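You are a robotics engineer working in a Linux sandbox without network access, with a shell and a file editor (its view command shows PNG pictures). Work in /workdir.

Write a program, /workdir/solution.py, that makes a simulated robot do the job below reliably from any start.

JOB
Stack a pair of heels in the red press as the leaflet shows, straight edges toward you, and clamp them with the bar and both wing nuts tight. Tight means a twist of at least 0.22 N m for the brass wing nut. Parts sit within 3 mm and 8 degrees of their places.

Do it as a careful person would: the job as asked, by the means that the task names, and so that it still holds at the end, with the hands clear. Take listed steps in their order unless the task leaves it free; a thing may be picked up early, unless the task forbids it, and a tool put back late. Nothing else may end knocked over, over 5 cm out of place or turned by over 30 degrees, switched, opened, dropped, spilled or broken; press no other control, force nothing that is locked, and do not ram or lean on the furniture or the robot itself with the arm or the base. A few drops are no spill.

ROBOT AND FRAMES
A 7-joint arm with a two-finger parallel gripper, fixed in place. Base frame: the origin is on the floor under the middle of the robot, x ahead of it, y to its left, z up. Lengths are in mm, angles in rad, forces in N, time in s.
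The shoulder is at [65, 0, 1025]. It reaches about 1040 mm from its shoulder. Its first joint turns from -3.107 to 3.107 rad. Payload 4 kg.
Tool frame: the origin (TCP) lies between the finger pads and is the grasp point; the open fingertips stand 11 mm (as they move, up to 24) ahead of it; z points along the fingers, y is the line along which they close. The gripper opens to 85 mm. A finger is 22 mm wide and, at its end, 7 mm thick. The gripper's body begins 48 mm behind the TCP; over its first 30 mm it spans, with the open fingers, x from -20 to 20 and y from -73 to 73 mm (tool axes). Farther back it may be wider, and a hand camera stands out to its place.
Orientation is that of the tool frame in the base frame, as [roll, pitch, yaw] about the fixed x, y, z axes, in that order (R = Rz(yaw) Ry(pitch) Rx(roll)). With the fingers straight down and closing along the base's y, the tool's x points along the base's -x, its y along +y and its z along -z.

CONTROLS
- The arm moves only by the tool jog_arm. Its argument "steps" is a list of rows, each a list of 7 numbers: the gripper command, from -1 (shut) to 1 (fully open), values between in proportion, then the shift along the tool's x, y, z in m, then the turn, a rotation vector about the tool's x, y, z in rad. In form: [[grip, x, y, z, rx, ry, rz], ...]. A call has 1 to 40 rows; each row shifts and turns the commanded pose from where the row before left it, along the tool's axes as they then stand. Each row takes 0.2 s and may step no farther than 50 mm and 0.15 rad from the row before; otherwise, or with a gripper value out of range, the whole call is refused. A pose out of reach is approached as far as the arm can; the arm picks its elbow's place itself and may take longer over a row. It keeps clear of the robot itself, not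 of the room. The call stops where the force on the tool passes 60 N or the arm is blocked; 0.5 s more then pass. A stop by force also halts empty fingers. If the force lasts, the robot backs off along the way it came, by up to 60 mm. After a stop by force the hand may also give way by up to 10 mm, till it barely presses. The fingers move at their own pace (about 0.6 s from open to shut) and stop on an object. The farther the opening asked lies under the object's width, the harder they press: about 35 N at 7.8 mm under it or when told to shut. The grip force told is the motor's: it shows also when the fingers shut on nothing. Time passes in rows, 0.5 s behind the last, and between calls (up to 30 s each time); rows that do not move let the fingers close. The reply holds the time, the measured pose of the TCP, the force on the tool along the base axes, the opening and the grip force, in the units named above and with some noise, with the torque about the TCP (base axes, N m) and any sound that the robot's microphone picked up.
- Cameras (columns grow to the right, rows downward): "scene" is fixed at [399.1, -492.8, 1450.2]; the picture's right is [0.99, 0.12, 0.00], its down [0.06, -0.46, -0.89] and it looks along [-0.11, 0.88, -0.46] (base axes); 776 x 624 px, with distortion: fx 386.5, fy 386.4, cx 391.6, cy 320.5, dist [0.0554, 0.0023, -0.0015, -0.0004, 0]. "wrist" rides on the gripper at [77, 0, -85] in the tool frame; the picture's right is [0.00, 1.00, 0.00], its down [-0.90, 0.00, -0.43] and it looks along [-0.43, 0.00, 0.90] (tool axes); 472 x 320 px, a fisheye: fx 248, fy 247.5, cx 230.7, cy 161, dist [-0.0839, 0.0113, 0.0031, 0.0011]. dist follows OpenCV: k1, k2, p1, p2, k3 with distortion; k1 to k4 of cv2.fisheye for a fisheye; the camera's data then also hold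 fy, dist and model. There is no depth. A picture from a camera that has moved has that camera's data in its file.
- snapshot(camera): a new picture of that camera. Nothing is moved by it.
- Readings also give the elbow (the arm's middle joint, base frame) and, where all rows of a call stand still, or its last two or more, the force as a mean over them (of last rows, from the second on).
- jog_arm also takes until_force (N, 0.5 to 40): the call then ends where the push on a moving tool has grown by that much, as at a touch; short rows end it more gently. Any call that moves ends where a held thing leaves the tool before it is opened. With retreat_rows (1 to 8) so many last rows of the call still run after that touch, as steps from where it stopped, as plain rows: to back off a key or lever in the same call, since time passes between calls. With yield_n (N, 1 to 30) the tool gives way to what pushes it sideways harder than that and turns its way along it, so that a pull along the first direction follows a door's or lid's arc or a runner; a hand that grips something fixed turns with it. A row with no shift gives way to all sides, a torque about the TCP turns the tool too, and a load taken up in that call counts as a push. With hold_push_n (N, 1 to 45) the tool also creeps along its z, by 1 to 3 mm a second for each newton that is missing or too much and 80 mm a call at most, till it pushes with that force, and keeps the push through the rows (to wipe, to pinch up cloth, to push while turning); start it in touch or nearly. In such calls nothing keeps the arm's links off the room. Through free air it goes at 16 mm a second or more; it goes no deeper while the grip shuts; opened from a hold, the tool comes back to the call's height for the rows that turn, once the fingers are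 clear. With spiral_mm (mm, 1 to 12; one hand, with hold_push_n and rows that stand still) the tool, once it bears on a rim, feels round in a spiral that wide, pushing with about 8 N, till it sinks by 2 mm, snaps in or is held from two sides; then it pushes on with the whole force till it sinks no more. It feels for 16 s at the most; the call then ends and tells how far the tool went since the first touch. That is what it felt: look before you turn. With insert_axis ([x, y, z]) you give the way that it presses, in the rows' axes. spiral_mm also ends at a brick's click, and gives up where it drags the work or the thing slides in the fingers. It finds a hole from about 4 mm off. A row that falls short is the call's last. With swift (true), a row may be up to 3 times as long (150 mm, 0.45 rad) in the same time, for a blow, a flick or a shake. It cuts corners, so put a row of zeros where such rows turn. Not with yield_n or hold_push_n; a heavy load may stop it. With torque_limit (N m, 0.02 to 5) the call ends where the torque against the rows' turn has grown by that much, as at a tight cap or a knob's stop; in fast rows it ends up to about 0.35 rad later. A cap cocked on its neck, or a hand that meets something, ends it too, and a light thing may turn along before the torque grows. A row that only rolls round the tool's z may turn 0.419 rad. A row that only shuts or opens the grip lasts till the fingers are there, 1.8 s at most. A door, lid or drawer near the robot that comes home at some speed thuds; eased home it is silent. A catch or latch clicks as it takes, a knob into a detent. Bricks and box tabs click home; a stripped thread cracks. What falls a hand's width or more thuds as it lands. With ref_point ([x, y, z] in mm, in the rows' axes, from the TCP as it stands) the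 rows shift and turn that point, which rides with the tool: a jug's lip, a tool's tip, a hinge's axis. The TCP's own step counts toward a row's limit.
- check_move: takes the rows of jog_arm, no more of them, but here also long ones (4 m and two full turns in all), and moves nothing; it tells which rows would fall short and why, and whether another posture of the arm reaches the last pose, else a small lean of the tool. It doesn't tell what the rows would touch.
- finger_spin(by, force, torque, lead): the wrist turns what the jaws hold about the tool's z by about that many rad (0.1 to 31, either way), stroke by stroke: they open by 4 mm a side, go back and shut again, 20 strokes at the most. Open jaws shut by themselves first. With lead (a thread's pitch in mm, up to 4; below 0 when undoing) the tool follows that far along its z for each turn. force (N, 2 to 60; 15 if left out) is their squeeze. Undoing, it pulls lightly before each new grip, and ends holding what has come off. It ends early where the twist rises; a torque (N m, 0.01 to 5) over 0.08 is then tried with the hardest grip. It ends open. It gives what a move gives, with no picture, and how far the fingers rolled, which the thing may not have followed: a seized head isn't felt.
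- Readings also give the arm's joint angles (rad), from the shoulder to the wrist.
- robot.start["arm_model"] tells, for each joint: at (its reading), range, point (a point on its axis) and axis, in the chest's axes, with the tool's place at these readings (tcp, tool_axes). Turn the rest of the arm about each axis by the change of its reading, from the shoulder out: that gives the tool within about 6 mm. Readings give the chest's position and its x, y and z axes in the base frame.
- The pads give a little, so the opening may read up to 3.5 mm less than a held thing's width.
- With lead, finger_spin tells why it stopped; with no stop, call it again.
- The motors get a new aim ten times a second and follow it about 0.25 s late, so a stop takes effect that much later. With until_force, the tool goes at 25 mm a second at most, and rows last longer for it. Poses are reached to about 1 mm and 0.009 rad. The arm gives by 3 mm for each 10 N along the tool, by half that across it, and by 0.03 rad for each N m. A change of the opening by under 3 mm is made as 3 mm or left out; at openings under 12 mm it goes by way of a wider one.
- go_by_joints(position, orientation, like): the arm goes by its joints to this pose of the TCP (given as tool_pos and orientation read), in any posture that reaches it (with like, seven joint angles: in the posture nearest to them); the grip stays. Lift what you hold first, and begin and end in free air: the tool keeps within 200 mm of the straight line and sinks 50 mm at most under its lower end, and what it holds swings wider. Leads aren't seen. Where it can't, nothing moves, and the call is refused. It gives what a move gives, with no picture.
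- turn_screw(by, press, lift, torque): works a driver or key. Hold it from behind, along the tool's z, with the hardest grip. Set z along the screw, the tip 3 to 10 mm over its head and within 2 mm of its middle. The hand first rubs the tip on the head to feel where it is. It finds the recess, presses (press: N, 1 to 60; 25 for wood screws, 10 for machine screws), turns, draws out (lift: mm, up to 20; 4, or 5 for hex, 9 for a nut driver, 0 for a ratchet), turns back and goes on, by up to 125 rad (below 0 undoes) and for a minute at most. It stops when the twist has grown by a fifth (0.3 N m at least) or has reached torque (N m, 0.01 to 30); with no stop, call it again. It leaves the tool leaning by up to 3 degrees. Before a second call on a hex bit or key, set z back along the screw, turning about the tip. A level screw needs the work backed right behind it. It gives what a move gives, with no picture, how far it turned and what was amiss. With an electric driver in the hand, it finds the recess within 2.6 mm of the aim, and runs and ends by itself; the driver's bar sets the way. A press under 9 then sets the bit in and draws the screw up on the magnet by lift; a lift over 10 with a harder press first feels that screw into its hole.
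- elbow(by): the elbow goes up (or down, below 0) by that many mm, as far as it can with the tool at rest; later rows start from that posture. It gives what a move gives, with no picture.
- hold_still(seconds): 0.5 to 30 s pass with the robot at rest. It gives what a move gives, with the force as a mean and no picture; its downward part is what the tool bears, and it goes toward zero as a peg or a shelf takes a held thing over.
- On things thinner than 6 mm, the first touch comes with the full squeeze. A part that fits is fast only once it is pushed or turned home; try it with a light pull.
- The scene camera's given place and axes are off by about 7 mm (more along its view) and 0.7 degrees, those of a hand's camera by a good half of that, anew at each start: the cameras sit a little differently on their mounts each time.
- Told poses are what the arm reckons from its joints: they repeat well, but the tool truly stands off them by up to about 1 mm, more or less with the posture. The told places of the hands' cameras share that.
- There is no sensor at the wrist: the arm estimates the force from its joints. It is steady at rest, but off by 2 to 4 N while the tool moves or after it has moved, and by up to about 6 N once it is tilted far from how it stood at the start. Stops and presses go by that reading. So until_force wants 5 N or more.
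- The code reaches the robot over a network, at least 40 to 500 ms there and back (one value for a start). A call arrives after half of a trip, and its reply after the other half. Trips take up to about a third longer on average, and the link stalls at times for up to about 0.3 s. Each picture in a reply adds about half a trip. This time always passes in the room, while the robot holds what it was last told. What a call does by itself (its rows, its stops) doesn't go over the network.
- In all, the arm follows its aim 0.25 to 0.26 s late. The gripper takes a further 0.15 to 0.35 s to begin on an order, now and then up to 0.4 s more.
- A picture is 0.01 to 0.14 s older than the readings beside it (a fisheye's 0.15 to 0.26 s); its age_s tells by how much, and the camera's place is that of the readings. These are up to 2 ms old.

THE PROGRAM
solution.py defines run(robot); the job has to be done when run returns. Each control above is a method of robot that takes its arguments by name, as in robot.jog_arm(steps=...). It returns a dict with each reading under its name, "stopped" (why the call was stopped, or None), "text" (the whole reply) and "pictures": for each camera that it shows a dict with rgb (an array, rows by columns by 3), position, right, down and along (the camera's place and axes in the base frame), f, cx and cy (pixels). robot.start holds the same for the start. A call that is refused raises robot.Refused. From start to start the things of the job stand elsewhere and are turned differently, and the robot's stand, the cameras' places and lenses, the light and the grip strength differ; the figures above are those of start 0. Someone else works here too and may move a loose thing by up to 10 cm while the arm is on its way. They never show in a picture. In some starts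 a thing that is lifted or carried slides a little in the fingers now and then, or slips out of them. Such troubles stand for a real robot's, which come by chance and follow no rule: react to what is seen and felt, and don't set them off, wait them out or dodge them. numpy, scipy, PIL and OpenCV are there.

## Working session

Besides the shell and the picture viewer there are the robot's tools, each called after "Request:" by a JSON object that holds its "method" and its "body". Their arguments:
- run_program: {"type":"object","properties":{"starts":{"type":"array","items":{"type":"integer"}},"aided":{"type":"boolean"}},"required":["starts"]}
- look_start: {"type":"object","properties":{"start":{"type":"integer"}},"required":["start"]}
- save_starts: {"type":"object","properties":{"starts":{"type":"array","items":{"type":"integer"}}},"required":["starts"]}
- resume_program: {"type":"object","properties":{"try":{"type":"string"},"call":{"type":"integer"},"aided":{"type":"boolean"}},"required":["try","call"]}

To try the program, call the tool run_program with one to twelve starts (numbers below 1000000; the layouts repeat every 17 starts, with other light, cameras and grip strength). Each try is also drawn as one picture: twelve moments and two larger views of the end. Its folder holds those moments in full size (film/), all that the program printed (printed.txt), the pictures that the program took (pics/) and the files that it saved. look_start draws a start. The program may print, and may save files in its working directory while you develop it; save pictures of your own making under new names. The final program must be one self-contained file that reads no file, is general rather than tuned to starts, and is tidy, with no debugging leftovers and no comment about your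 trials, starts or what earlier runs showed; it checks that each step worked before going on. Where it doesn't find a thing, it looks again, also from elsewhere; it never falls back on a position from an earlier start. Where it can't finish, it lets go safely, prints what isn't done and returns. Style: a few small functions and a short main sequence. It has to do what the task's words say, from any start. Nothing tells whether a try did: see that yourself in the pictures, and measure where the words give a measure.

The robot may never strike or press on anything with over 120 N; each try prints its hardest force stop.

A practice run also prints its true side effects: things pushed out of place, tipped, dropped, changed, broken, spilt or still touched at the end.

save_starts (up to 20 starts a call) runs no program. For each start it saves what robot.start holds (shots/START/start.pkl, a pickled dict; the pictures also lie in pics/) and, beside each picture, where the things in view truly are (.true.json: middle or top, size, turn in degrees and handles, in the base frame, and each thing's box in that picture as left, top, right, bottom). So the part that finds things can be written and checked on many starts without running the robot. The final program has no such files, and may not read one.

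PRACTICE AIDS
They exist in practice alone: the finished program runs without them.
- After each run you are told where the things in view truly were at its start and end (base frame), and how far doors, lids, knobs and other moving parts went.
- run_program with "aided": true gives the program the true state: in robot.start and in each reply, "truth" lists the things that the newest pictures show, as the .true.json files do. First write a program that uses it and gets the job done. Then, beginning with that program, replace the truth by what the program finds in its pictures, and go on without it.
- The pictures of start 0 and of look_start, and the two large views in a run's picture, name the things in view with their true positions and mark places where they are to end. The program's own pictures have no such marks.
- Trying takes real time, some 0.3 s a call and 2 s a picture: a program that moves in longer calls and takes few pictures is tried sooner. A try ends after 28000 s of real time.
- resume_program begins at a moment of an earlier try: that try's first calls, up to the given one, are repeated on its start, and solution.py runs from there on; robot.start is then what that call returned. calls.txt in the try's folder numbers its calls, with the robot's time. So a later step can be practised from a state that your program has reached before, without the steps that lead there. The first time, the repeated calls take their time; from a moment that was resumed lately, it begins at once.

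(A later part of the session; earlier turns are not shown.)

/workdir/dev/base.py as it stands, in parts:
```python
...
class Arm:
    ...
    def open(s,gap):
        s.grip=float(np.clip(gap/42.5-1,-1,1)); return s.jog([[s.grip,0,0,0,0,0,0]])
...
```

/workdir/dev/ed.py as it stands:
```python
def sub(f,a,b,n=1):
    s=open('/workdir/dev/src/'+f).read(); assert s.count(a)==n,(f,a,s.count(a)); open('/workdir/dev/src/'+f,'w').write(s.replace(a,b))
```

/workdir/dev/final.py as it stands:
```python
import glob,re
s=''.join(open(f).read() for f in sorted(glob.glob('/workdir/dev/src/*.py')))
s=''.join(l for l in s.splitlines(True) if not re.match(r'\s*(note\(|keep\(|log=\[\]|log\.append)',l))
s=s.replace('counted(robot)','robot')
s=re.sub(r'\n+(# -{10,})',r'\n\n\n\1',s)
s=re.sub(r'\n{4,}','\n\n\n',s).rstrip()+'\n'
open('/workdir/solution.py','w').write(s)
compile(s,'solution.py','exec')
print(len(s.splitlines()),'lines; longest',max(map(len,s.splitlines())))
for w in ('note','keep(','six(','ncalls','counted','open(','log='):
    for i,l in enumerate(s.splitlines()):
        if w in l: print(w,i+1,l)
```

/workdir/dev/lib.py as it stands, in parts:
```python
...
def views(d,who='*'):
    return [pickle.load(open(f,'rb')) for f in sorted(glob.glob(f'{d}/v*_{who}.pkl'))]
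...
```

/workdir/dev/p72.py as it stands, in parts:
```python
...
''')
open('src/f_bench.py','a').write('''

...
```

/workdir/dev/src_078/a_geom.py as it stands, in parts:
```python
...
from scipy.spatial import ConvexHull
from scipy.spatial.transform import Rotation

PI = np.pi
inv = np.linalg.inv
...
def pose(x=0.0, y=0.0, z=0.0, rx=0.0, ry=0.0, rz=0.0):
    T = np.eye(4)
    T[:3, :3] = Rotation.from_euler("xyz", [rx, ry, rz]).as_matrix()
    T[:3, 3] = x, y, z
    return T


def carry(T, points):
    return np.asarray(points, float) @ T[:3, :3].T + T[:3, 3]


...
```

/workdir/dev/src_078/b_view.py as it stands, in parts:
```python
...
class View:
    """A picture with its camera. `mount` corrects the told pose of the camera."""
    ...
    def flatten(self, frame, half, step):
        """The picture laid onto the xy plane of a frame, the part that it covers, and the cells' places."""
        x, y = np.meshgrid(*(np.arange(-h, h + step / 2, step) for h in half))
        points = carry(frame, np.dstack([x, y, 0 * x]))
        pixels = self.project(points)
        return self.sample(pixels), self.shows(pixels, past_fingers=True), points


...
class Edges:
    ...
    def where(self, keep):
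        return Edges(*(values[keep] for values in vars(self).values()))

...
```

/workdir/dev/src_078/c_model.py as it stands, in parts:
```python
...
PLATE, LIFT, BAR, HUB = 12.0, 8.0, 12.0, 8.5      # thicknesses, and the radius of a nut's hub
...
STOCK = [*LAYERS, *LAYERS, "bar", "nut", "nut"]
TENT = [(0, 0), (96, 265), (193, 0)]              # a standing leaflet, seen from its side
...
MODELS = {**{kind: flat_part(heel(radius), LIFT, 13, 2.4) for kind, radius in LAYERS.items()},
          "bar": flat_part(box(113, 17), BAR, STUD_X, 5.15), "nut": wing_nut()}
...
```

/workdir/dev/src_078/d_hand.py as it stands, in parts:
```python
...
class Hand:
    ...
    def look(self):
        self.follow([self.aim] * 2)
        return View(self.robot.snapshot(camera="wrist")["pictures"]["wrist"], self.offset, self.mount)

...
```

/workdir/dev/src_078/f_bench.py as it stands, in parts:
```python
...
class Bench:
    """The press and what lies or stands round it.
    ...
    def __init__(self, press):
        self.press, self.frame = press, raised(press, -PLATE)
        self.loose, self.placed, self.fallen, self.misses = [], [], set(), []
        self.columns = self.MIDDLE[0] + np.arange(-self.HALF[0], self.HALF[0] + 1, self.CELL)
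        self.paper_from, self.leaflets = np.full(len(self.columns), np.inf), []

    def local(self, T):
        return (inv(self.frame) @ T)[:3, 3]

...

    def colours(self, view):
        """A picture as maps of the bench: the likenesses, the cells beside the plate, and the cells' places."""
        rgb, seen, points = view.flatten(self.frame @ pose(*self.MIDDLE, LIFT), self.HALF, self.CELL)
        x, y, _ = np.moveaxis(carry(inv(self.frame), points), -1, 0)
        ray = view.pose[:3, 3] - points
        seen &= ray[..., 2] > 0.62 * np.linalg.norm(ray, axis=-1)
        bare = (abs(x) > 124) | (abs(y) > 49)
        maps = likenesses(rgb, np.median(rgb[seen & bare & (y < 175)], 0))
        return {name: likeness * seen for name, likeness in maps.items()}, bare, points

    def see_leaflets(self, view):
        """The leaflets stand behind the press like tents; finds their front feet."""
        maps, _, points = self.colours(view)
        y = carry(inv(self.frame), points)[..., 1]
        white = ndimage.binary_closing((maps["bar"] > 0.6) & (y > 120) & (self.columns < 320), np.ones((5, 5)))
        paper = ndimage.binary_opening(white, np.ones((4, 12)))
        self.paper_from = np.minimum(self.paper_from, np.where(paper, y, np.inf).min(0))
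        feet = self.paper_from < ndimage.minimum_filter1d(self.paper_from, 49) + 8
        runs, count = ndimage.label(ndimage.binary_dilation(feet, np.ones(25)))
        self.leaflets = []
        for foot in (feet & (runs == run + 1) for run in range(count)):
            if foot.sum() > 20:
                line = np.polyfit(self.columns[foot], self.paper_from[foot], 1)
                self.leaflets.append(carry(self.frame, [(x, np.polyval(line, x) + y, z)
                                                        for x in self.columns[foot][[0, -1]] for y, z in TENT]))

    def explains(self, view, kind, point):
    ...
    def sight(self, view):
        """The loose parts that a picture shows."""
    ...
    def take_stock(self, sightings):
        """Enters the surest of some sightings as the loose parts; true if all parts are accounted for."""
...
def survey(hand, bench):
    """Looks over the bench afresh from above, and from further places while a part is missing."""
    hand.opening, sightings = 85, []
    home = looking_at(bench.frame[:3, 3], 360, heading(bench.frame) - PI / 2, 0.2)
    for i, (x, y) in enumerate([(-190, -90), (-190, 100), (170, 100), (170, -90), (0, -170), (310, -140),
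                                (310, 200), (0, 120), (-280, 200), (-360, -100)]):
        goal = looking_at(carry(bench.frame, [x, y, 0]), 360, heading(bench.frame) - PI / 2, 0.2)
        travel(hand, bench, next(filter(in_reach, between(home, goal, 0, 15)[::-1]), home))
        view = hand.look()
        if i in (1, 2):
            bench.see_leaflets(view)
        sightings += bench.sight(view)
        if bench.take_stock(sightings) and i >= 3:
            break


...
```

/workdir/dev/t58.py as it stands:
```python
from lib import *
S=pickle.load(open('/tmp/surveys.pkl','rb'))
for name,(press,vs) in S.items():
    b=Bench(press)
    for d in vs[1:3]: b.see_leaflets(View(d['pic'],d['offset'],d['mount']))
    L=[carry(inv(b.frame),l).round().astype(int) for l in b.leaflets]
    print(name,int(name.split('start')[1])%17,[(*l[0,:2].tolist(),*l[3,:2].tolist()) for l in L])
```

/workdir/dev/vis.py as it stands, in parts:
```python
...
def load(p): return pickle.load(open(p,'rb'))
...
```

View /tmp/a.png

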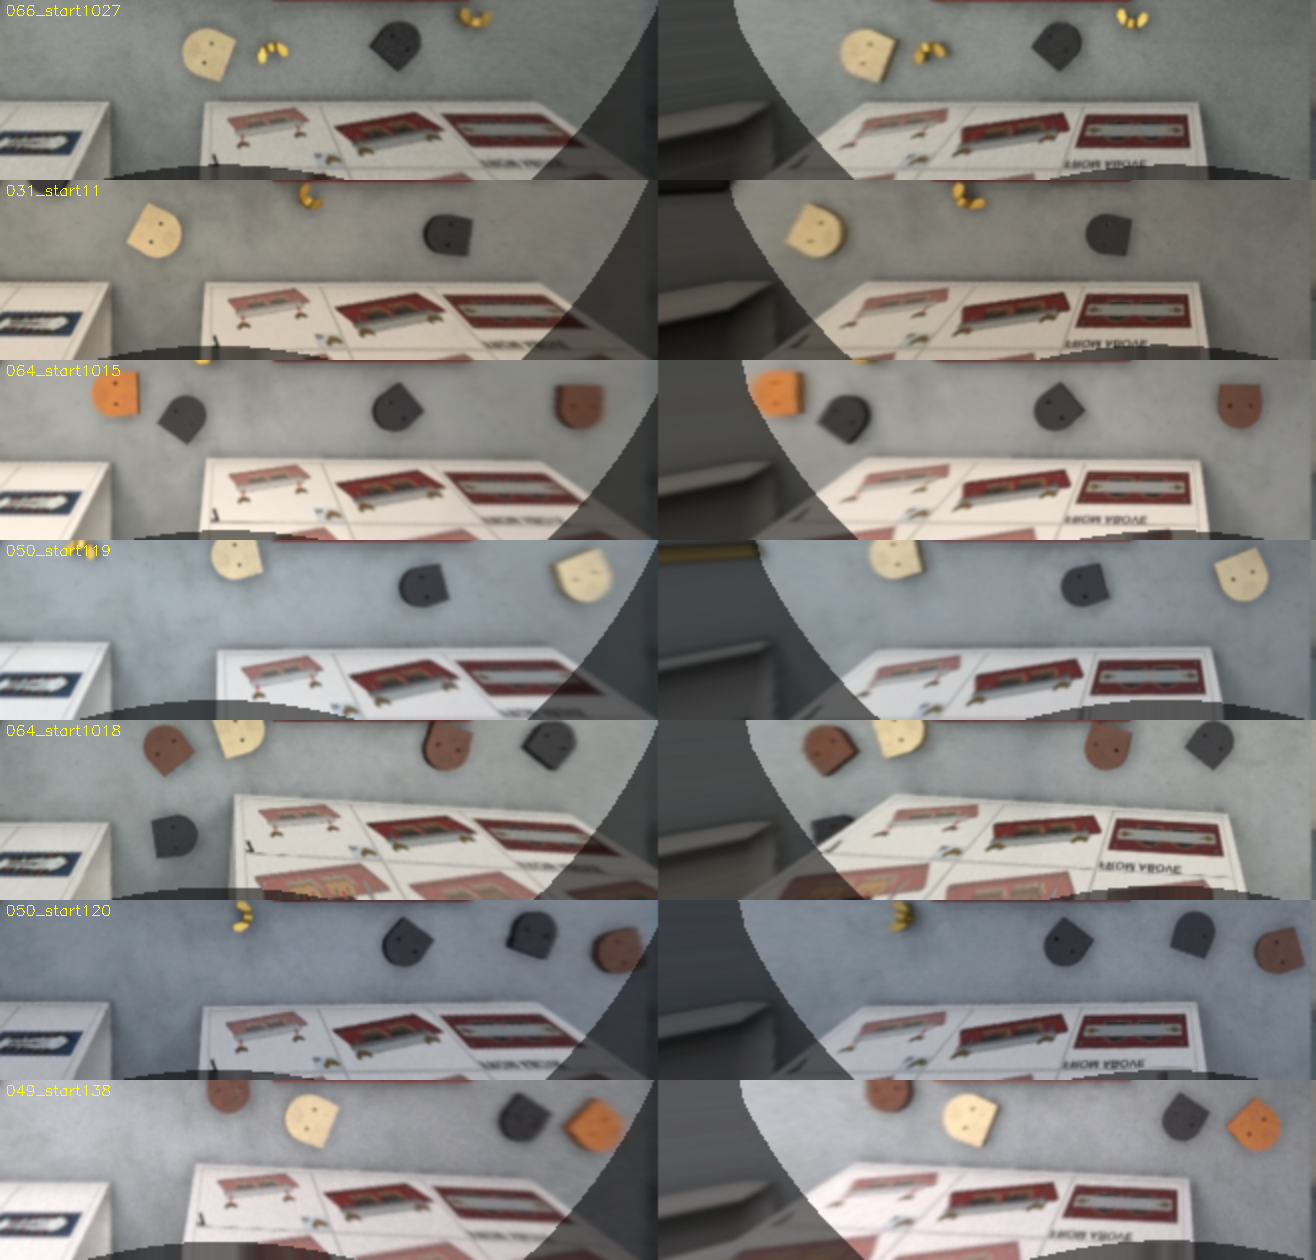

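```bash
cd /workdir/dev; head -30 src/a_geom.py; grep -n "paper_from\|paper" src/*.py dbg.py | grep -v "^src/f_bench"; cat > p1.py <<'EOF'
from ed import sub
sub('f_bench.py','''    def colours(self, view):
        """A picture as maps of the bench: the likenesses, the cells beside the plate, and the cells' places."""
        rgb, seen, points = view.flatten(self.frame @ pose(*self.MIDDLE, LIFT), self.HALF, self.CELL)
        x, y, _ = np.moveaxis(carry(inv(self.frame), points), -1, 0)
        ray = view.pose[:3, 3] - points
        seen &= ray[..., 2] > 0.62 * np.linalg.norm(ray, axis=-1)
        bare =''','''    def flatten(self, view):
        """A picture laid onto the bench, the cells that it shows steeply enough, and the cells' places."""
        rgb, seen, points = view.flatten(self.frame @ pose(*self.MIDDLE, LIFT), self.HALF, self.CELL)
        ray = view.pose[:3, 3] - points
        return rgb, seen & (ray[..., 2] > 0.62 * np.linalg.norm(ray, axis=-1)), points

    def colours(self, view):
        """A picture as maps of the bench: the likenesses, the cells beside the plate, and the cells' places."""
        rgb, seen, points = self.flatten(view)
        x, y, _ = np.moveaxis(carry(inv(self.frame), points), -1, 0)
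        bare =''')
sub('f_bench.py','''    def see_leaflets(self, view):
        """The leaflets stand behind the press like tents; finds their front feet."""
        maps, _, points = self.colours(view)
        y = carry(inv(self.frame), points)[..., 1]
        white = ndimage.binary_closing((maps["bar"] > 0.6) & (y > 120) & (self.columns < 320), np.ones((5, 5)))
        paper = ndimage.binary_opening(white, np.ones((4, 12)))
        self.paper_from = np.minimum(self.paper_from, np.where(paper, y, np.inf).min(0))
        feet = self.paper_from < ndimage.minimum_filter1d(self.paper_from, 49) + 8
        runs, count = ndimage.label(ndimage.binary_dilation(feet, np.ones(25)))
        self.leaflets = []
        for foot in (feet & (runs == run + 1) for run in range(count)):
            if foot.sum() > 20:
                line = np.polyfit(self.columns[foot], self.paper_from[foot], 1)
                self.leaflets.append(carry(self.frame, [(x, np.polyval(line, x) + y, z)
                                                        for x in self.columns[foot][[0, -1]] for y, z in TENT]))
''','''    def paper_from(self, view):
        """For each column of cells, the y of the first long edge behind the press where it grows brighter."""
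        rgb, seen, points = self.flatten(view)
        tone, y = np.log(rgb.mean(-1) + 4), carry(inv(self.frame), points)[..., 1]
        edges = seen & (y > 120) & (np.roll(tone, -2, 0) - np.roll(tone, 2, 0) > 0.08)
        return np.where(ndimage.binary_opening(edges, np.ones((1, 28))), y + 2 * self.CELL, np.inf).min(0)

    def see_leaflets(self, views):
        """The leaflets stand behind the press like tents; finds their front feet."""
        x = self.MIDDLE[0] + np.arange(-self.HALF[0], self.HALF[0] + 1, self.CELL)
        y = np.min([self.paper_from(view) for view in views], 0)
        feet = y < np.minimum(ndimage.minimum_filter1d(y, 49) + 8, y.min() + 60)
        runs, count = ndimage.label(ndimage.binary_dilation(feet, np.ones(25)))
        self.leaflets = []
        for foot in (feet & (runs == run + 1) for run in range(count)):
            if foot.sum() > 20:
                line = theilslopes(y[foot], x[foot])[:2]
                ends = x[foot & (abs(np.polyval(line, x) - y) < 8)][[0, -1]]
                self.leaflets.append(carry(self.frame, [(end, np.polyval(line, end) + back, up)
                                                        for end in ends for back, up in TENT]))
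''')
sub('f_bench.py','''        self.loose, self.placed, self.fallen, self.misses = [], [], set(), []
        self.columns = self.MIDDLE[0] + np.arange(-self.HALF[0], self.HALF[0] + 1, self.CELL)
        self.paper_from, self.leaflets = np.full(len(self.columns), np.inf), []
''','''        self.loose, self.placed, self.leaflets, self.fallen, self.misses = [], [], [], set(), []
''')
sub('a_geom.py','from scipy.spatial.transform import Rotation\n','from scipy.spatial.transform import Rotation\nfrom scipy.stats import theilslopes\n')
EOF
PYTHONPATH=. python3 p1.py
sed -i "s/    for d in vs\[1:3\]: b.see_leaflets(View(d\['pic'\],d\['offset'\],d\['mount'\]))/    b.see_leaflets([View(d['pic'],d['offset'],d['mount']) for d in vs[1:3]])/" t58.py
python3 t58.py | sort -k2,2n > /tmp/new.txt; cat /tmp/new.txt
```

```text
"""Stack a pair of heels in the red press and clamp them with the bar and the two wing nuts.

Lengths are in mm and angles in rad. A pose is a 4 x 4 matrix, in the base frame unless named
otherwise. The press frame lies on the plate, x along the pins and y away from the robot.
"""
from contextlib import suppress
from dataclasses import dataclass, replace
from itertools import product, takewhile

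import cv2
import numpy as np
from scipy import ndimage
from scipy.optimize import least_squares
from scipy.spatial import ConvexHull
from scipy.spatial.transform import Rotation

PI = np.pi
inv = np.linalg.inv


class Trouble(Exception):
    """A step did not work out."""


# ---------------------------------------------------------------- poses

def pose(x=0.0, y=0.0, z=0.0, rx=0.0, ry=0.0, rz=0.0):
    T = np.eye(4)
    T[:3, :3] = Rotation.from_euler("xyz", [rx, ry, rz]).as_matrix()
    T[:3, 3] = x, y, z
dbg.py:42:    dump('state_'+name,mount=hand.mount,offset=hand.offset,opening=hand.opening,aim=hand.aim,press=bench.press,paper=bench.paper_from,leaflets=bench.leaflets,
dbg.py:50:    if 'paper' in d: bench.paper_from,bench.leaflets=d['paper'],d['leaflets']
025_start0 0 [(-465, 177, -330, 178), (-197, 186, 235, 183)]
044_start102 0 [(-465, 178, -330, 178), (-200, 186, 235, 183)]
050_start119 0 [(-465, 178, -333, 178), (-198, 187, 230, 181)]
059_start1003 0 [(-465, 178, -332, 178), (-197, 186, 235, 183)]
064_start1020 0 [(-465, 177, -330, 177), (-197, 187, 233, 182)]
068_start1037 0 [(-465, 177, -330, 177), (-203, 187, 235, 183)]
075_start1054 0 [(-465, 178, -330, 178), (-198, 187, 232, 181)]
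025_start1 1 [(-465, 178, -330, 178), (-220, 183, 217, 177)]
037_start1 1 [(-465, 178, -332, 178), (-220, 183, 213, 177)]
044_start103 1 [(-465, 177, -330, 177), (-222, 183, 220, 177)]
050_start120 1 [(-465, 177, -330, 177), (-220, 183, 215, 177)]
059_start1004 1 [(-465, 180, -330, 180), (-222, 183, 218, 177)]
064_start1021 1 [(-465, 178, -330, 178), (-222, 183, 217, 177)]
068_start1038 1 [(-465, 177, -333, 177), (-220, 183, 218, 177)]
075_start1055 1 [(-465, 178, -330, 178), (-220, 182, 220, 178)]
025_start2 2 [(-465, 178, -330, 178), (-233, 153, 205, 172)]
044_start104 2 [(-465, 178, -332, 178), (-230, 154, 202, 171)]
048_start138 2 [(-465, 178, -332, 178), (-230, 154, 205, 172)]
049_start138 2 [(-465, 178, -333, 178), (-233, 154, 202, 172)]
050_start121 2 [(-465, 178, -330, 178), (-230, 153, 205, 172)]
059_start1005 2 [(-465, 178, -330, 178), (-230, 153, 205, 172)]
064_start1022 2 [(-465, 177, -332, 177), (-230, 154, 205, 171)]
068_start1039 2 [(-465, 178, -330, 178), (-233, 154, 202, 171)]
075_start1056 2 [(-465, 178, -330, 178), (-233, 153, 202, 172)]
027_start3 3 [(-465, 177, -330, 177), (-220, 178, 220, 178)]
044_start105 3 [(-465, 178, -330, 178), (-220, 178, 220, 178)]
050_start122 3 [(-465, 178, -332, 178), (-220, 178, 220, 178)]
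059_start1006 3 [(-465, 178, -330, 178), (-220, 178, 222, 178)]
064_start1023 3 [(-465, 180, -330, 180), (-220, 178, 220, 178)]
068_start1040 3 [(-465, 178, -330, 178), (-220, 178, 220, 178)]
075_start1057 3 [(-465, 178, -330, 178), (-218, 178, 220, 177)]
027_start4 4 [(-465, 178, -332, 178), (-178, 188, 250, 187)]
037_start4 4 [(-465, 178, -332, 177), (-175, 186, 250, 184)]
044_start106 4 [(-465, 177, -330, 177), (-180, 188, 255, 187)]
050_start123 4 [(-465, 178, -330, 178), (-177, 188, 255, 188)]
059_start1007 4 [(-465, 178, -330, 178), (-178, 189, 250, 186)]
066_start1024 4 [(-465, 178, -330, 178), (-175, 185, 250, 185)]
068_start1041 4 [(-465, 178, -332, 178), (-180, 188, 255, 187)]
075_start1058 4 [(-465, 177, -333, 178), (-178, 189, 250, 186)]
027_start5 5 [(-465, 177, -332, 178), (-200, 183, 240, 182)]
037_start5 5 [(-465, 182, 238, 182)]
044_start107 5 [(-465, 178, -330, 178), (-197, 183, 240, 182)]
048_start107 5 [(-465, 178, -330, 178), (-195, 180, 240, 180)]
048_start124 5 [(-465, 178, -332, 178), (-200, 182, 240, 182)]
059_start1008 5 [(-465, 182, 235, 182)]
066_start1025 5 [(-465, 177, -330, 178), (-197, 183, 240, 182)]
068_start1042 5 [(-465, 182, 240, 182)]
078_start1059 5 [(-465, 178, -330, 178), (-200, 183, 240, 182)]
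027_start6 6 [(-465, 178, -330, 178), (-220, 178, 220, 178)]
048_start108 6 [(-465, 178, -332, 178), (-252, 178, 223, 178)]
049_start108 6 [(-465, 178, -332, 178), (-252, 178, 223, 178)]
050_start125 6 [(-465, 177, -330, 177), (-220, 177, 220, 177)]
059_start1009 6 [(-465, 180, -330, 180), (-220, 177, 220, 177)]
066_start1026 6 [(-465, 178, -332, 178), (-220, 178, 223, 178)]
068_start1043 6 [(-465, 178, -330, 178), (-260, 178, 217, 178)]
075_start1043 6 [(-465, 178, -330, 178), (-252, 178, 220, 178)]
078_start1060 6 [(-465, 178, -330, 178), (-265, 178, 220, 178)]
027_start7 7 [(-465, 178, -330, 177), (-222, 177, 220, 178)]
044_start109 7 [(-465, 177, -333, 177), (-220, 177, 220, 177)]
050_start126 7 [(-465, 178, -330, 177), (-220, 178, 222, 177)]
059_start1010 7 [(-465, 177, -330, 177), (-220, 177, 220, 177)]
066_start1027 7 [(-465, 178, -330, 178), (-220, 178, 220, 178)]
068_start1044 7 [(-465, 177, -332, 177), (-218, 178, 220, 177)]
078_start1061 7 [(-465, 178, -330, 178), (-220, 178, 222, 178)]
027_start8 8 [(-465, 178, -330, 178), (-220, 178, 222, 178)]
037_start8 8 [(-465, 178, -330, 178), (-220, 178, 220, 178)]
044_start110 8 [(-465, 178, -332, 178), (-220, 178, 220, 178)]
048_start161 8 [(-465, 178, -330, 178), (-220, 178, 222, 177)]
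059_start1011 8 [(-465, 177, -330, 177), (-220, 177, 220, 177)]
066_start1028 8 [(-465, 177, -332, 178), (-220, 178, 220, 177)]
068_start1045 8 [(-465, 178, -330, 177), (-218, 178, 218, 178)]
078_start1062 8 [(-465, 178, -333, 178), (-220, 177, 220, 178)]
031_start9 9 [(-465, 178, -330, 178), (-208, 188, 232, 188)]
037_start9 9 [(-465, 178, -330, 178), (-208, 187, 230, 188)]
048_start111 9 [(-465, 178, -330, 178), (-205, 185, 233, 185)]
048_start128 9 [(-465, 177, -330, 177), (-205, 185, 232, 185)]
049_start111 9 [(-465, 178, -330, 178), (-205, 185, 232, 185)]
064_start1012 9 [(-465, 178, -328, 178), (-205, 185, 230, 185)]
066_start1029 9 [(-465, 178, -330, 178), (-205, 185, 233, 185)]
068_start1046 9 [(-465, 178, -332, 178), (-207, 188, 230, 188)]
078_start1063 9 [(-465, 178, -330, 178), (-202, 185, 230, 185)]
031_start10 10 [(-465, 178, -330, 178), (-220, 147, 215, 173)]
049_start112 10 [(-465, 178, -330, 178), (-220, 147, 215, 173)]
050_start112 10 [(-465, 177, -332, 177), (-220, 147, 213, 173)]
064_start1013 10 [(-465, 177, -330, 177), (-220, 145, 215, 171)]
066_start1030 10 [(-465, 178, -330, 178), (-220, 145, 215, 171)]
068_start1047 10 [(-465, 178, -332, 178), (-220, 145, 212, 170)]
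078_start1064 10 [(-465, 178, -330, 178), (-220, 147, 215, 173)]
031_start11 11 [(-465, 177, -330, 177), (-220, 177, 220, 177)]
037_start11 11 [(-465, 178, -330, 178), (-220, 178, 222, 178)]
050_start113 11 [(-465, 178, -330, 178), (-220, 178, 220, 178)]
064_start1014 11 [(-465, 178, -330, 178), (-220, 178, 220, 178)]
066_start1031 11 [(-465, 177, -333, 178), (-220, 178, 220, 177)]
075_start1048 11 [(-465, 178, -330, 178), (-225, 178, 223, 178)]
078_start1065 11 [(-465, 178, -330, 178), (-223, 178, 220, 178)]
031_start12 12 [(-465, 178, -330, 178), (-220, 175, 222, 175)]
049_start114 12 [(-465, 178, -330, 178), (-220, 172, 218, 173)]
064_start1015 12 [(-465, 178, -332, 178), (-220, 172, 218, 173)]
066_start1032 12 [(-465, 178, -330, 178), (-220, 175, 220, 175)]
075_start1049 12 [(-465, 178, -330, 178), (-220, 172, 218, 172)]
078_start1066 12 [(-465, 178, -333, 178), (-220, 172, 217, 173)]
031_start13 13 [(-465, 178, -332, 178), (-230, 184, 207, 171)]
048_start132 13 [(-465, 178, -332, 178), (-230, 184, 207, 171)]
048_start149 13 [(-465, 178, -330, 178), (-230, 184, 207, 171)]
049_start115 13 [(-465, 178, -330, 178), (-228, 184, 210, 171)]
064_start1016 13 [(-465, 178, -330, 178), (-230, 184, 208, 171)]
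066_start1033 13 [(-465, 178, -330, 178), (-230, 184, 210, 171)]
075_start1050 13 [(-465, 178, -330, 178), (-230, 184, 210, 171)]
078_start1067 13 [(-465, 178, -332, 178), (-230, 184, 208, 171)]
031_start14 14 [(-465, 178, -330, 178), (-210, 188, 228, 188)]
037_start14 14 [(-143, 187, 225, 188)]
049_start116 14 [(-465, 185, 227, 185)]
059_start1000 14 [(-465, 178, -330, 178), (-210, 188, 227, 188)]
064_start1017 14 [(-465, 178, -330, 177), (-212, 188, 228, 187)]
066_start1034 14 [(-465, 177, -330, 177), (-212, 187, 228, 187)]
075_start1051 14 [(-465, 178, -333, 178), (-212, 188, 227, 188)]
078_start1068 14 [(-465, 178, -330, 177), (-212, 188, 230, 188)]
031_start15 15 [(-465, 177, -330, 177), (-183, 143, 250, 167)]
037_start15 15 [(-465, 178, -333, 178), (-183, 143, 250, 167)]
049_start117 15 [(-465, 178, -330, 178), (-180, 141, 247, 164)]
050_start117 15 [(-465, 178, -330, 178), (-180, 141, 248, 164)]
059_start1001 15 [(-465, 178, -330, 178), (-182, 143, 248, 167)]
064_start1018 15 [(-465, 178, -332, 178), (-182, 143, 248, 167)]
066_start1035 15 [(-465, 177, -330, 177), (-182, 142, 245, 166)]
075_start1052 15 [(-465, 177, -330, 177), (-182, 144, 248, 167)]
078_start1069 15 [(-465, 178, -330, 178), (-180, 141, 245, 165)]
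031_start16 16 [(-465, 177, -330, 177), (-262, 162, 177, 162)]
048_start135 16 [(-465, 177, -330, 177), (-262, 162, 175, 162)]
049_start118 16 [(-465, 178, -330, 178), (-263, 162, 178, 162)]
059_start1002 16 [(-465, 177, -330, 177), (-262, 162, 175, 162)]
064_start1019 16 [(-465, 180, -330, 180), (-260, 162, 177, 162)]
068_start1036 16 [(-465, 178, -330, 178), (-262, 162, 177, 162)]
075_start1053 16 [(-465, 177, -330, 177), (-262, 162, 180, 162)]
078_start1070 16 [(-465, 178, -330, 178), (-260, 162, 175, 162)]
```

```bash
cd /workdir/dev; cat > p2.py <<'EOF'
from ed import sub
sub('f_bench.py','''        """For each column of cells, the y of the first long edge behind the press where it grows brighter."""
        rgb, seen, points = self.flatten(view)
        tone, y = np.log(rgb.mean(-1) + 4), carry(inv(self.frame), points)[..., 1]
        edges = seen & (y > 120) & (np.roll(tone, -2, 0) - np.roll(tone, 2, 0) > 0.08)
        return np.where(ndimage.binary_opening(edges, np.ones((1, 28))), y + 2 * self.CELL, np.inf).min(0)
''','''        """For each column of cells, the y of the first long edge behind which it is brighter than the bench."""
        rgb, seen, points = self.flatten(view)
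        tone, y = np.log(rgb.mean(-1) + 4), carry(inv(self.frame), points)[..., 1]
        top = ndimage.median_filter(np.median(tone[abs(y[:, 0] - 100) < 45], 0), 65)
        edges = seen & (y > 120) & (np.roll(tone, -2, 0) > np.maximum(np.roll(tone, 2, 0), top) + 0.08)
        return np.where(ndimage.binary_opening(edges, np.ones((1, 28))), y + 2 * self.CELL, np.inf).min(0)
''')
EOF
PYTHONPATH=. python3 p2.py
cat > t58.py <<'EOF'
from lib import *
S=pickle.load(open('/tmp/surveys.pkl','rb')); R={}
for name,(press,vs) in S.items():
    b=Bench(press)
    b.see_leaflets([View(d['pic'],d['offset'],d['mount']) for d in vs[1:3]])
    L=[carry(inv(b.frame),l).round().astype(int) for l in b.leaflets]
    R.setdefault(int(name.split('start')[1])%17,[]).append((name,np.array([(*l[0,:2],*l[3,:2]) for l in L])))
for k,rs in sorted(R.items()):
    m=np.median([r for _,r in rs if len(r)==2],0); print(k,m.tolist())
    for name,r in rs:
        if len(r)!=2 or np.any(abs(r-m)>[10,4,10,4]): print('    ',name,r.tolist())
EOF
python3 t58.py
```

```text
0 [[-465.0, 178.0, -332.0, 178.0], [-200.0, 185.0, 238.0, 185.0]]
1 [[-465.0, 178.5, -332.0, 179.0], [-220.0, 183.0, 217.5, 177.0]]
     050_start120 [[-442, 180, -332, 180], [-217, 180, 217, 180]]
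2 [[-465.0, 178.0, -333.0, 178.0], [-232.0, 155.0, 208.0, 175.0]]
3 [[-465.0, 178.0, -332.0, 178.0], [-220.0, 178.0, 220.0, 178.0]]
4 [[-465.0, 179.0, -332.0, 178.0], [-178.0, 188.0, 250.0, 188.0]]
5 [[-465.0, 178.0, -332.0, 178.0], [-198.0, 182.0, 237.0, 182.0]]
6 [[-465.0, 178.0, -332.0, 178.0], [-217.0, 178.0, 220.0, 178.0]]
7 [[-465.0, 180.0, -332.0, 180.0], [-218.0, 178.0, 220.0, 178.0]]
8 [[-465.0, 178.0, -332.0, 178.0], [-218.0, 178.0, 220.0, 178.0]]
9 [[-465.0, 178.0, -332.0, 178.0], [-207.0, 188.0, 232.0, 188.0]]
10 [[-465.0, 178.0, -332.0, 178.0], [-220.0, 147.0, 213.0, 173.0]]
11 [[-465.0, 178.0, -332.0, 178.0], [-220.0, 178.0, 220.0, 178.0]]
12 [[-465.0, 178.0, -332.5, 178.0], [-220.0, 175.0, 221.0, 175.0]]
13 [[-465.0, 178.0, -332.0, 178.0], [-228.0, 184.0, 208.0, 171.0]]
14 [[-465.0, 178.0, -332.0, 178.0], [-212.0, 188.0, 228.0, 188.0]]
15 [[-465.0, 178.0, -332.0, 178.0], [-183.0, 143.0, 247.0, 167.0]]
16 [[-465.0, 179.0, -332.0, 179.0], [-260.0, 165.0, 179.0, 165.0]]
```

```bash
cd /workdir/dev; cat > p3.py <<'EOF'
from ed import sub
sub('f_bench.py','''                line = theilslopes(y[foot], x[foot])[:2]
                ends = x[foot & (abs(np.polyval(line, x) - y) < 8)][[0, -1]]
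                self.leaflets.append(carry(self.frame, [(end, np.polyval(line, end) + back, up)
                                                        for end in ends for back, up in TENT]))
''','''                slope, front = theilslopes(y[foot], x[foot])[:2]
                self.leaflets.append(carry(self.frame, [(end, front + slope * end + back, up)
                                                        for end in x[foot][[0, -1]] for back, up in TENT]))
''')
sub('f_bench.py','''    hand.opening, sightings = 85, []
''','''    hand.opening, views, sightings = 85, [], []
''')
sub('f_bench.py','''        view = hand.look()
        if i in (1, 2):
            bench.see_leaflets(view)
        sightings += bench.sight(view)
''','''        views.append(hand.look())
        if i in (1, 2):
            bench.see_leaflets(views[1:])
        sightings += bench.sight(views[-1])
''')
EOF
PYTHONPATH=. python3 p3.py
sed -i "s/paper=bench.paper_from,//; s/    if 'paper' in d: bench.paper_from,bench.leaflets=d\['paper'\],d\['leaflets'\]/    bench.leaflets=d['leaflets']/" dbg.py
sed -i "s/bench.paper_from,bench.leaflets=d\['paper'\],d\['leaflets'\]/bench.leaflets=d['leaflets']/" lib.py; sed -n 38,55p dbg.py
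python3 t58.py
cat > t60.py <<'EOF'
# later surveys of all debug runs
from lib import *
S=pickle.load(open('/tmp/surveys.pkl','rb')); n=bad=0
def L(b): return np.array([(*l[0,:2],*l[3,:2]) for l in [carry(inv(b.frame),l).round().astype(int) for l in b.leaflets]])
for name,(press,vs) in S.items():
    b=Bench(press); b.see_leaflets([View(d['pic'],d['offset'],d['mount']) for d in vs[1:3]]); m=L(b)
    ds=[pickle.load(open(f,'rb')) for f in sorted(glob.glob(f'/workdir/runs/{name}/v*_survey.pkl'))]
    V=[View(d['pic'],d['offset'],d['mount']) for d in ds]
    if not V: continue
    at=b.local(V[1].pose)
    for i in range(4,len(V)-1):
        if np.linalg.norm(b.local(V[i].pose)-at)<12:
            b.see_leaflets(V[i:i+2]); r=L(b); n+=1
            if r.shape!=m.shape or np.any(abs(r-m)>[10,4,10,4]): bad+=1; print(name,i,m.tolist(),r.tolist())
print(n,bad)
EOF
python3 t60.py
```

```text
    return R()
def keep(name,hand,bench):
    if name.startswith('trouble'): print('  call',ncalls())
    note('KEEP',name,ncalls(),hand.reply['t'])
    dump('state_'+name,mount=hand.mount,offset=hand.offset,opening=hand.opening,aim=hand.aim,press=bench.press,leaflets=bench.leaflets,
         loose=[(p.kind,p.pose) for p in bench.loose],placed=[(p.kind,p.pose) for p in bench.placed],calls=ncalls(),load=hand.load and (hand.load.kind,hand.load.pose),taken_at=hand.taken_at,fallen=bench.fallen)
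def restore(robot,path):
    d=pickle.load(open('/workdir/runs/'+path+'.pkl','rb'))
    hand=Hand.__new__(Hand); hand.robot=counted(robot); hand.load=Part(*d['load']) if d.get('load') else None; hand.taken_at=d.get('taken_at'); hand.read(robot.start); _calls[0]=d.get('calls',0)
    hand.mount,hand.offset,hand.opening=d['mount'],d['offset'],d['opening']
    if 'aim' in d: hand.aim=d['aim']
    bench=Bench(d['press'])
    bench.leaflets=d['leaflets']
    bench.loose=[Part(*p) for p in d['loose']]; bench.placed=[Part(*p) for p in d['placed']]
    bench.fallen=d.get('fallen',set())
    return hand,bench
0 [[-465.0, 178.0, -332.0, 178.0], [-202.0, 185.0, 238.0, 185.0]]
1 [[-465.0, 178.5, -332.0, 179.0], [-220.0, 183.0, 219.0, 177.0]]
     050_start120 [[-442, 180, -332, 180], [-220, 180, 217, 180]]
2 [[-465.0, 178.0, -333.0, 178.0], [-235.0, 155.0, 208.0, 175.0]]
3 [[-465.0, 178.0, -332.0, 178.0], [-220.0, 178.0, 220.0, 178.0]]
4 [[-465.0, 179.0, -332.0, 178.0], [-178.0, 188.0, 250.0, 188.0]]
5 [[-465.0, 178.0, -332.0, 178.0], [-198.0, 182.0, 237.0, 182.0]]
6 [[-465.0, 178.0, -332.0, 178.0], [-217.0, 178.0, 220.0, 178.0]]
7 [[-465.0, 180.0, -332.0, 180.0], [-218.0, 178.0, 220.0, 178.0]]
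8 [[-465.0, 178.0, -332.0, 178.0], [-218.0, 178.0, 220.0, 178.0]]
9 [[-465.0, 178.0, -332.0, 178.0], [-207.0, 188.0, 232.0, 188.0]]
10 [[-465.0, 178.0, -332.0, 178.0], [-223.0, 147.0, 213.0, 173.0]]
11 [[-465.0, 178.0, -332.0, 178.0], [-220.0, 178.0, 220.0, 178.0]]
12 [[-465.0, 178.0, -332.5, 178.0], [-220.0, 175.0, 221.0, 175.0]]
13 [[-465.0, 178.0, -332.0, 178.0], [-228.0, 184.0, 212.0, 171.0]]
14 [[-465.0, 178.0, -332.0, 178.0], [-212.0, 188.0, 228.0, 188.0]]
15 [[-465.0, 178.0, -332.0, 178.0], [-188.0, 143.0, 247.0, 167.0]]
16 [[-465.0, 179.0, -332.0, 179.0], [-260.0, 165.0, 179.0, 165.0]]
050_start120 5 [[-442, 180, -332, 180], [-220, 180, 217, 180]] [[-465, 177, -332, 177], [-220, 183, 218, 177]]
234 1
```

```bash
cd /workdir/dev; cat > t61.py <<'EOF'
from lib import *
from multiprocessing import Pool
S=pickle.load(open('/tmp/surveys.pkl','rb'))
def one(name):
    press,vs=S[name]; b=Bench(press); V=[View(d['pic'],d['offset'],d['mount']) for d in vs]; sight=[]
    for i,v in enumerate(V):
        if i in (1,2): b.see_leaflets(V[1:i+1])
        sight+=b.sight(v)
    ok=b.take_stock(sight)
    times=[(p.kind,sum(q.kind==p.kind and np.hypot(*(q.middle-p.middle)[:2])<22 for q in sight),round(float(p.share),2),*b.local(p.place)[:2].round().astype(int).tolist()) for p in b.loose]
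    return name,ok,len(b.loose),[t for t in times if t[1]<2 and t[0]!='bar' and abs(t[3])<260 or t[2]<0.8],[k for k in MODELS if sum(p.kind==k for p in b.loose)<STOCK.count(k)]
with Pool(2) as p:
    R=p.map(one,list(S))
print(sum(r[1] for r in R),len(R))
for r in R:
    if not r[1] or r[3]: print(r)
EOF
time OMP_NUM_THREADS=1 OPENBLAS_NUM_THREADS=1 python3 t61.py
```

```text
129 134
('025_start0', np.True_, 11, [('bar', np.int64(3), 0.78, -122, -177)], [])
('025_start1', np.True_, 11, [('bar', np.int64(2), 0.75, -18, -171)], [])
('025_start2', np.True_, 11, [('cream', np.int64(1), 0.82, 259, -179)], [])
('027_start3', np.True_, 11, [('nut', np.int64(2), 0.77, 276, 9)], [])
('027_start5', np.True_, 11, [('cream', np.int64(1), 0.75, 286, 166)], [])
('027_start7', np.True_, 11, [('cream', np.int64(1), 0.76, 291, -165)], [])
('027_start8', np.True_, 11, [('bar', np.int64(2), 0.78, -161, -181)], [])
('031_start15', np.True_, 11, [('black', np.int64(1), 0.88, -247, 194), ('nut', np.int64(1), 0.78, 276, -38)], [])
('037_start1', np.True_, 11, [('bar', np.int64(2), 0.74, -18, -171)], [])
('037_start15', np.True_, 11, [('black', np.int64(1), 0.95, -247, 194), ('bar', np.int64(2), 0.76, 26, -150), ('nut', np.int64(1), 0.76, 275, -37)], [])
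('037_start5', np.True_, 11, [('cream', np.int64(1), 0.75, 286, 166)], [])
('037_start8', np.True_, 11, [('bar', np.int64(2), 0.74, -160, -181)], [])
('044_start102', np.True_, 11, [('bar', np.int64(2), 0.75, -122, -177)], [])
('044_start103', np.False_, 11, [('bar', np.int64(1), 0.62, -18, -171), ('nut', np.int64(3), 0.73, -161, 69)], [])
('044_start105', np.True_, 11, [('nut', np.int64(2), 0.78, 277, 10)], [])
('044_start106', np.True_, 11, [('bar', np.int64(2), 0.78, -2, -149)], [])
('044_start107', np.True_, 11, [('cream', np.int64(1), 0.75, 286, 166)], [])
('044_start109', np.True_, 11, [('cream', np.int64(1), 0.74, 291, -165)], [])
('044_start110', np.True_, 11, [('bar', np.int64(2), 0.79, -162, -181)], [])
('048_start107', np.True_, 11, [('cream', np.int64(1), 0.78, 286, 166)], [])
('048_start108', np.True_, 11, [('bar', np.int64(1), 0.75, -1, -119), ('nut', np.int64(2), 0.78, -56, 115)], [])
('048_start111', np.True_, 11, [('bar', np.int64(2), 0.76, 8, -86)], [])
('048_start124', np.True_, 11, [('cream', np.int64(1), 0.76, 286, 166)], [])
('048_start128', np.True_, 11, [('bar', np.int64(2), 0.76, 5, -86)], [])
('048_start132', np.True_, 11, [('nut', np.int64(1), 0.86, 26, -100)], [])
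('048_start138', np.True_, 11, [('orange', np.int64(1), 0.95, -186, -23)], [])
('048_start161', np.True_, 11, [('bar', np.int64(1), 0.72, -161, -182)], [])
('049_start108', np.True_, 11, [('black', np.int64(2), 0.77, -265, 152), ('bar', np.int64(1), 0.78, -1, -120)], [])
('049_start111', np.True_, 11, [('bar', np.int64(2), 0.78, 10, -85)], [])
('049_start114', np.True_, 11, [('bar', np.int64(2), 0.78, -49, -149)], [])
('049_start117', np.True_, 11, [('black', np.int64(1), 1.0, -247, 194), ('bar', np.int64(2), 0.75, 26, -150), ('nut', np.int64(1), 0.76, 275, -38)], [])
('050_start112', np.True_, 11, [('cream', np.int64(1), 0.79, 282, 122)], [])
('050_start117', np.True_, 11, [('black', np.int64(1), 0.78, -247, 194), ('bar', np.int64(2), 0.74, 26, -150), ('nut', np.int64(1), 0.77, 276, -38)], [])
('050_start119', np.True_, 11, [('bar', np.int64(2), 0.74, -122, -177)], [])
('050_start120', np.True_, 11, [('bar', np.int64(2), 0.74, -19, -171)], [])
('050_start121', np.True_, 11, [('nut', np.int64(3), 0.79, 149, -10)], [])
('050_start122', np.True_, 11, [('bar', np.int64(1), 0.74, 20, -113), ('nut', np.int64(2), 0.78, 277, 10)], [])
('050_start126', np.True_, 11, [('cream', np.int64(1), 0.75, 291, -166)], [])
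('059_start1000', np.True_, 11, [('nut', np.int64(1), 0.94, -70, -70)], [])
('059_start1001', np.True_, 11, [('black', np.int64(1), 0.93, -247, 195)], [])
('059_start1004', np.False_, 11, [('bar', np.int64(1), 0.62, -19, -172)], [])
('059_start1005', np.True_, 11, [('cream', np.int64(1), 0.82, 259, -178)], [])
('059_start1006', np.True_, 11, [('bar', np.int64(2), 0.72, 20, -113), ('nut', np.int64(2), 0.75, 277, 10)], [])
('059_start1008', np.True_, 11, [('cream', np.int64(1), 0.75, 286, 166), ('black', np.int64(1), 0.76, -278, 166)], [])
('059_start1009', np.True_, 11, [('nut', np.int64(1), 0.9, -56, 116)], [])
('059_start1010', np.True_, 11, [('cream', np.int64(1), 0.75, 291, -165)], [])
('059_start1011', np.True_, 11, [('black', np.int64(1), 1.0, 210, 55)], [])
('064_start1013', np.True_, 11, [('nut', np.int64(2), 0.76, -39, 100)], [])
('064_start1015', np.True_, 11, [('bar', np.int64(2), 0.78, -49, -148)], [])
('064_start1017', np.True_, 11, [('bar', np.int64(2), 0.79, -2, -130)], [])
('064_start1018', np.True_, 11, [('black', np.int64(1), 0.88, -247, 195), ('nut', np.int64(1), 0.75, 275, -37)], [])
('064_start1020', np.True_, 11, [('bar', np.int64(2), 0.78, -122, -178)], [])
('064_start1021', np.False_, 11, [('bar', np.int64(2), 0.66, -19, -171)], [])
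('064_start1023', np.True_, 11, [('nut', np.int64(2), 0.79, 277, 9)], [])
('066_start1024', np.True_, 11, [('bar', np.int64(2), 0.79, -3, -149)], [])
('066_start1025', np.True_, 11, [('cream', np.int64(1), 0.74, 286, 166)], [])
('066_start1026', np.True_, 11, [('nut', np.int64(2), 0.79, -57, 116)], [])
('066_start1027', np.True_, 11, [('cream', np.int64(1), 0.76, 291, -165)], [])
('066_start1028', np.True_, 11, [('bar', np.int64(2), 0.79, -161, -181)], [])
('066_start1029', np.True_, 11, [('bar', np.int64(2), 0.79, 5, -86)], [])
('066_start1035', np.True_, 11, [('black', np.int64(1), 1.0, -247, 195)], [])
('068_start1037', np.True_, 11, [('bar', np.int64(2), 0.74, -122, -177)], [])
('068_start1038', np.False_, 11, [('bar', np.int64(2), 0.68, -18, -171)], [])
('068_start1039', np.True_, 11, [('cream', np.int64(1), 0.82, 259, -178), ('nut', np.int64(3), 0.79, 148, -11)], [])
('068_start1040', np.True_, 11, [('bar', np.int64(2), 0.79, 20, -113), ('nut', np.int64(2), 0.78, 277, 10)], [])
('068_start1042', np.True_, 11, [('cream', np.int64(1), 0.76, 286, 166)], [])
('068_start1043', np.True_, 11, [('nut', np.int64(1), 0.87, -57, 115)], [])
('068_start1044', np.True_, 11, [('cream', np.int64(1), 0.78, 291, -165)], [])
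('075_start1048', np.True_, 11, [('orange', np.int64(1), 0.75, -320, -95)], [])
('075_start1049', np.True_, 11, [('bar', np.int64(2), 0.79, -49, -148)], [])
('075_start1050', np.True_, 11, [('bar', np.int64(2), 0.79, 162, -181)], [])
('075_start1052', np.True_, 11, [('black', np.int64(1), 0.89, -247, 195), ('nut', np.int64(1), 0.79, 276, -38)], [])
('075_start1053', np.True_, 11, [('bar', np.int64(1), 0.75, 23, -126)], [])
('075_start1054', np.True_, 11, [('bar', np.int64(2), 0.76, -122, -177)], [])
('075_start1055', np.True_, 11, [('bar', np.int64(2), 0.75, -19, -171)], [])
('075_start1056', np.True_, 11, [('cream', np.int64(1), 0.83, 259, -178)], [])
('075_start1057', np.True_, 11, [('nut', np.int64(2), 0.77, 277, 10)], [])
('075_start1058', np.False_, 11, [('bar', np.int64(2), 0.79, -2, -149), ('nut', np.int64(1), 0.69, 28, -63)], [])
('078_start1059', np.True_, 11, [('cream', np.int64(1), 0.78, 286, 166)], [])
('078_start1060', np.True_, 11, [('nut', np.int64(2), 0.79, -57, 116)], [])
('078_start1061', np.True_, 11, [('cream', np.int64(1), 0.78, 291, -165)], [])
('078_start1062', np.True_, 11, [('black', np.int64(1), 0.95, 210, 55), ('bar', np.int64(2), 0.75, -162, -181)], [])
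('078_start1065', np.True_, 11, [('orange', np.int64(1), 0.75, -320, -95)], [])
('078_start1067', np.True_, 11, [('bar', np.int64(2), 0.79, 161, -181)], [])
('078_start1069', np.True_, 11, [('black', np.int64(1), 0.95, -247, 195), ('bar', np.int64(2), 0.71, 25, -150), ('nut', np.int64(1), 0.77, 274, -37)], [])
real	8m5.495s
user	15m44.558s
sys	0m8.289s
```

```bash
cd /workdir/dev; python3 final.py; cp ../solution.py final_079.py; rm -rf src_079; cp -r src src_079; diff final_078.py ../solution.py; python3 -m pyflakes ../solution.py 2>&1 | head; awk 'length>120' ../solution.py | wc -l; grep -n "note(\|keep(\|counted\|open(\|pickle" ../solution.py
```

```text
1381 lines; longest 120
counted 749         """Enters the surest of some sightings as the loose parts; true if all parts are accounted for."""
15a16
> from scipy.stats import theilslopes
641,643c642
<         self.loose, self.placed, self.fallen, self.misses = [], [], set(), []
<         self.columns = self.MIDDLE[0] + np.arange(-self.HALF[0], self.HALF[0] + 1, self.CELL)
<         self.paper_from, self.leaflets = np.full(len(self.columns), np.inf), []
---
>         self.loose, self.placed, self.leaflets, self.fallen, self.misses = [], [], [], set(), []
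660a660,665
>     def flatten(self, view):
>         """A picture laid onto the bench, the cells that it shows steeply enough, and the cells' places."""
>         rgb, seen, points = view.flatten(self.frame @ pose(*self.MIDDLE, LIFT), self.HALF, self.CELL)
>         ray = view.pose[:3, 3] - points
>         return rgb, seen & (ray[..., 2] > 0.62 * np.linalg.norm(ray, axis=-1)), points
> 
663c668
<         rgb, seen, points = view.flatten(self.frame @ pose(*self.MIDDLE, LIFT), self.HALF, self.CELL)
---
>         rgb, seen, points = self.flatten(view)
665,666d669
<         ray = view.pose[:3, 3] - points
<         seen &= ray[..., 2] > 0.62 * np.linalg.norm(ray, axis=-1)
671c674,682
<     def see_leaflets(self, view):
---
>     def paper_from(self, view):
>         """For each column of cells, the y of the first long edge behind which it is brighter than the bench."""
>         rgb, seen, points = self.flatten(view)
>         tone, y = np.log(rgb.mean(-1) + 4), carry(inv(self.frame), points)[..., 1]
>         top = ndimage.median_filter(np.median(tone[abs(y[:, 0] - 100) < 45], 0), 65)
>         edges = seen & (y > 120) & (np.roll(tone, -2, 0) > np.maximum(np.roll(tone, 2, 0), top) + 0.08)
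>         return np.where(ndimage.binary_opening(edges, np.ones((1, 28))), y + 2 * self.CELL, np.inf).min(0)
> 
>     def see_leaflets(self, views):
673,678c684,686
<         maps, _, points = self.colours(view)
<         y = carry(inv(self.frame), points)[..., 1]
<         white = ndimage.binary_closing((maps["bar"] > 0.6) & (y > 120) & (self.columns < 320), np.ones((5, 5)))
<         paper = ndimage.binary_opening(white, np.ones((4, 12)))
<         self.paper_from = np.minimum(self.paper_from, np.where(paper, y, np.inf).min(0))
<         feet = self.paper_from < ndimage.minimum_filter1d(self.paper_from, 49) + 8
---
>         x = self.MIDDLE[0] + np.arange(-self.HALF[0], self.HALF[0] + 1, self.CELL)
>         y = np.min([self.paper_from(view) for view in views], 0)
>         feet = y < np.minimum(ndimage.minimum_filter1d(y, 49) + 8, y.min() + 60)
683,685c691,693
<                 line = np.polyfit(self.columns[foot], self.paper_from[foot], 1)
<                 self.leaflets.append(carry(self.frame, [(x, np.polyval(line, x) + y, z)
<                                                         for x in self.columns[foot][[0, -1]] for y, z in TENT]))
---
>                 slope, front = theilslopes(y[foot], x[foot])[:2]
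>                 self.leaflets.append(carry(self.frame, [(end, front + slope * end + back, up)
>                                                         for end in x[foot][[0, -1]] for back, up in TENT]))
802c810
<     hand.opening, sightings = 85, []
---
>     hand.opening, views, sightings = 85, [], []
808c816
<         view = hand.look()
---
>         views.append(hand.look())
810,811c818,819
<             bench.see_leaflets(view)
<         sightings += bench.sight(view)
---
>             bench.see_leaflets(views[1:])
>         sightings += bench.sight(views[-1])
python3.13: No module named pyflakes
0
749:        """Enters the surest of some sightings as the loose parts; true if all parts are accounted for."""
```

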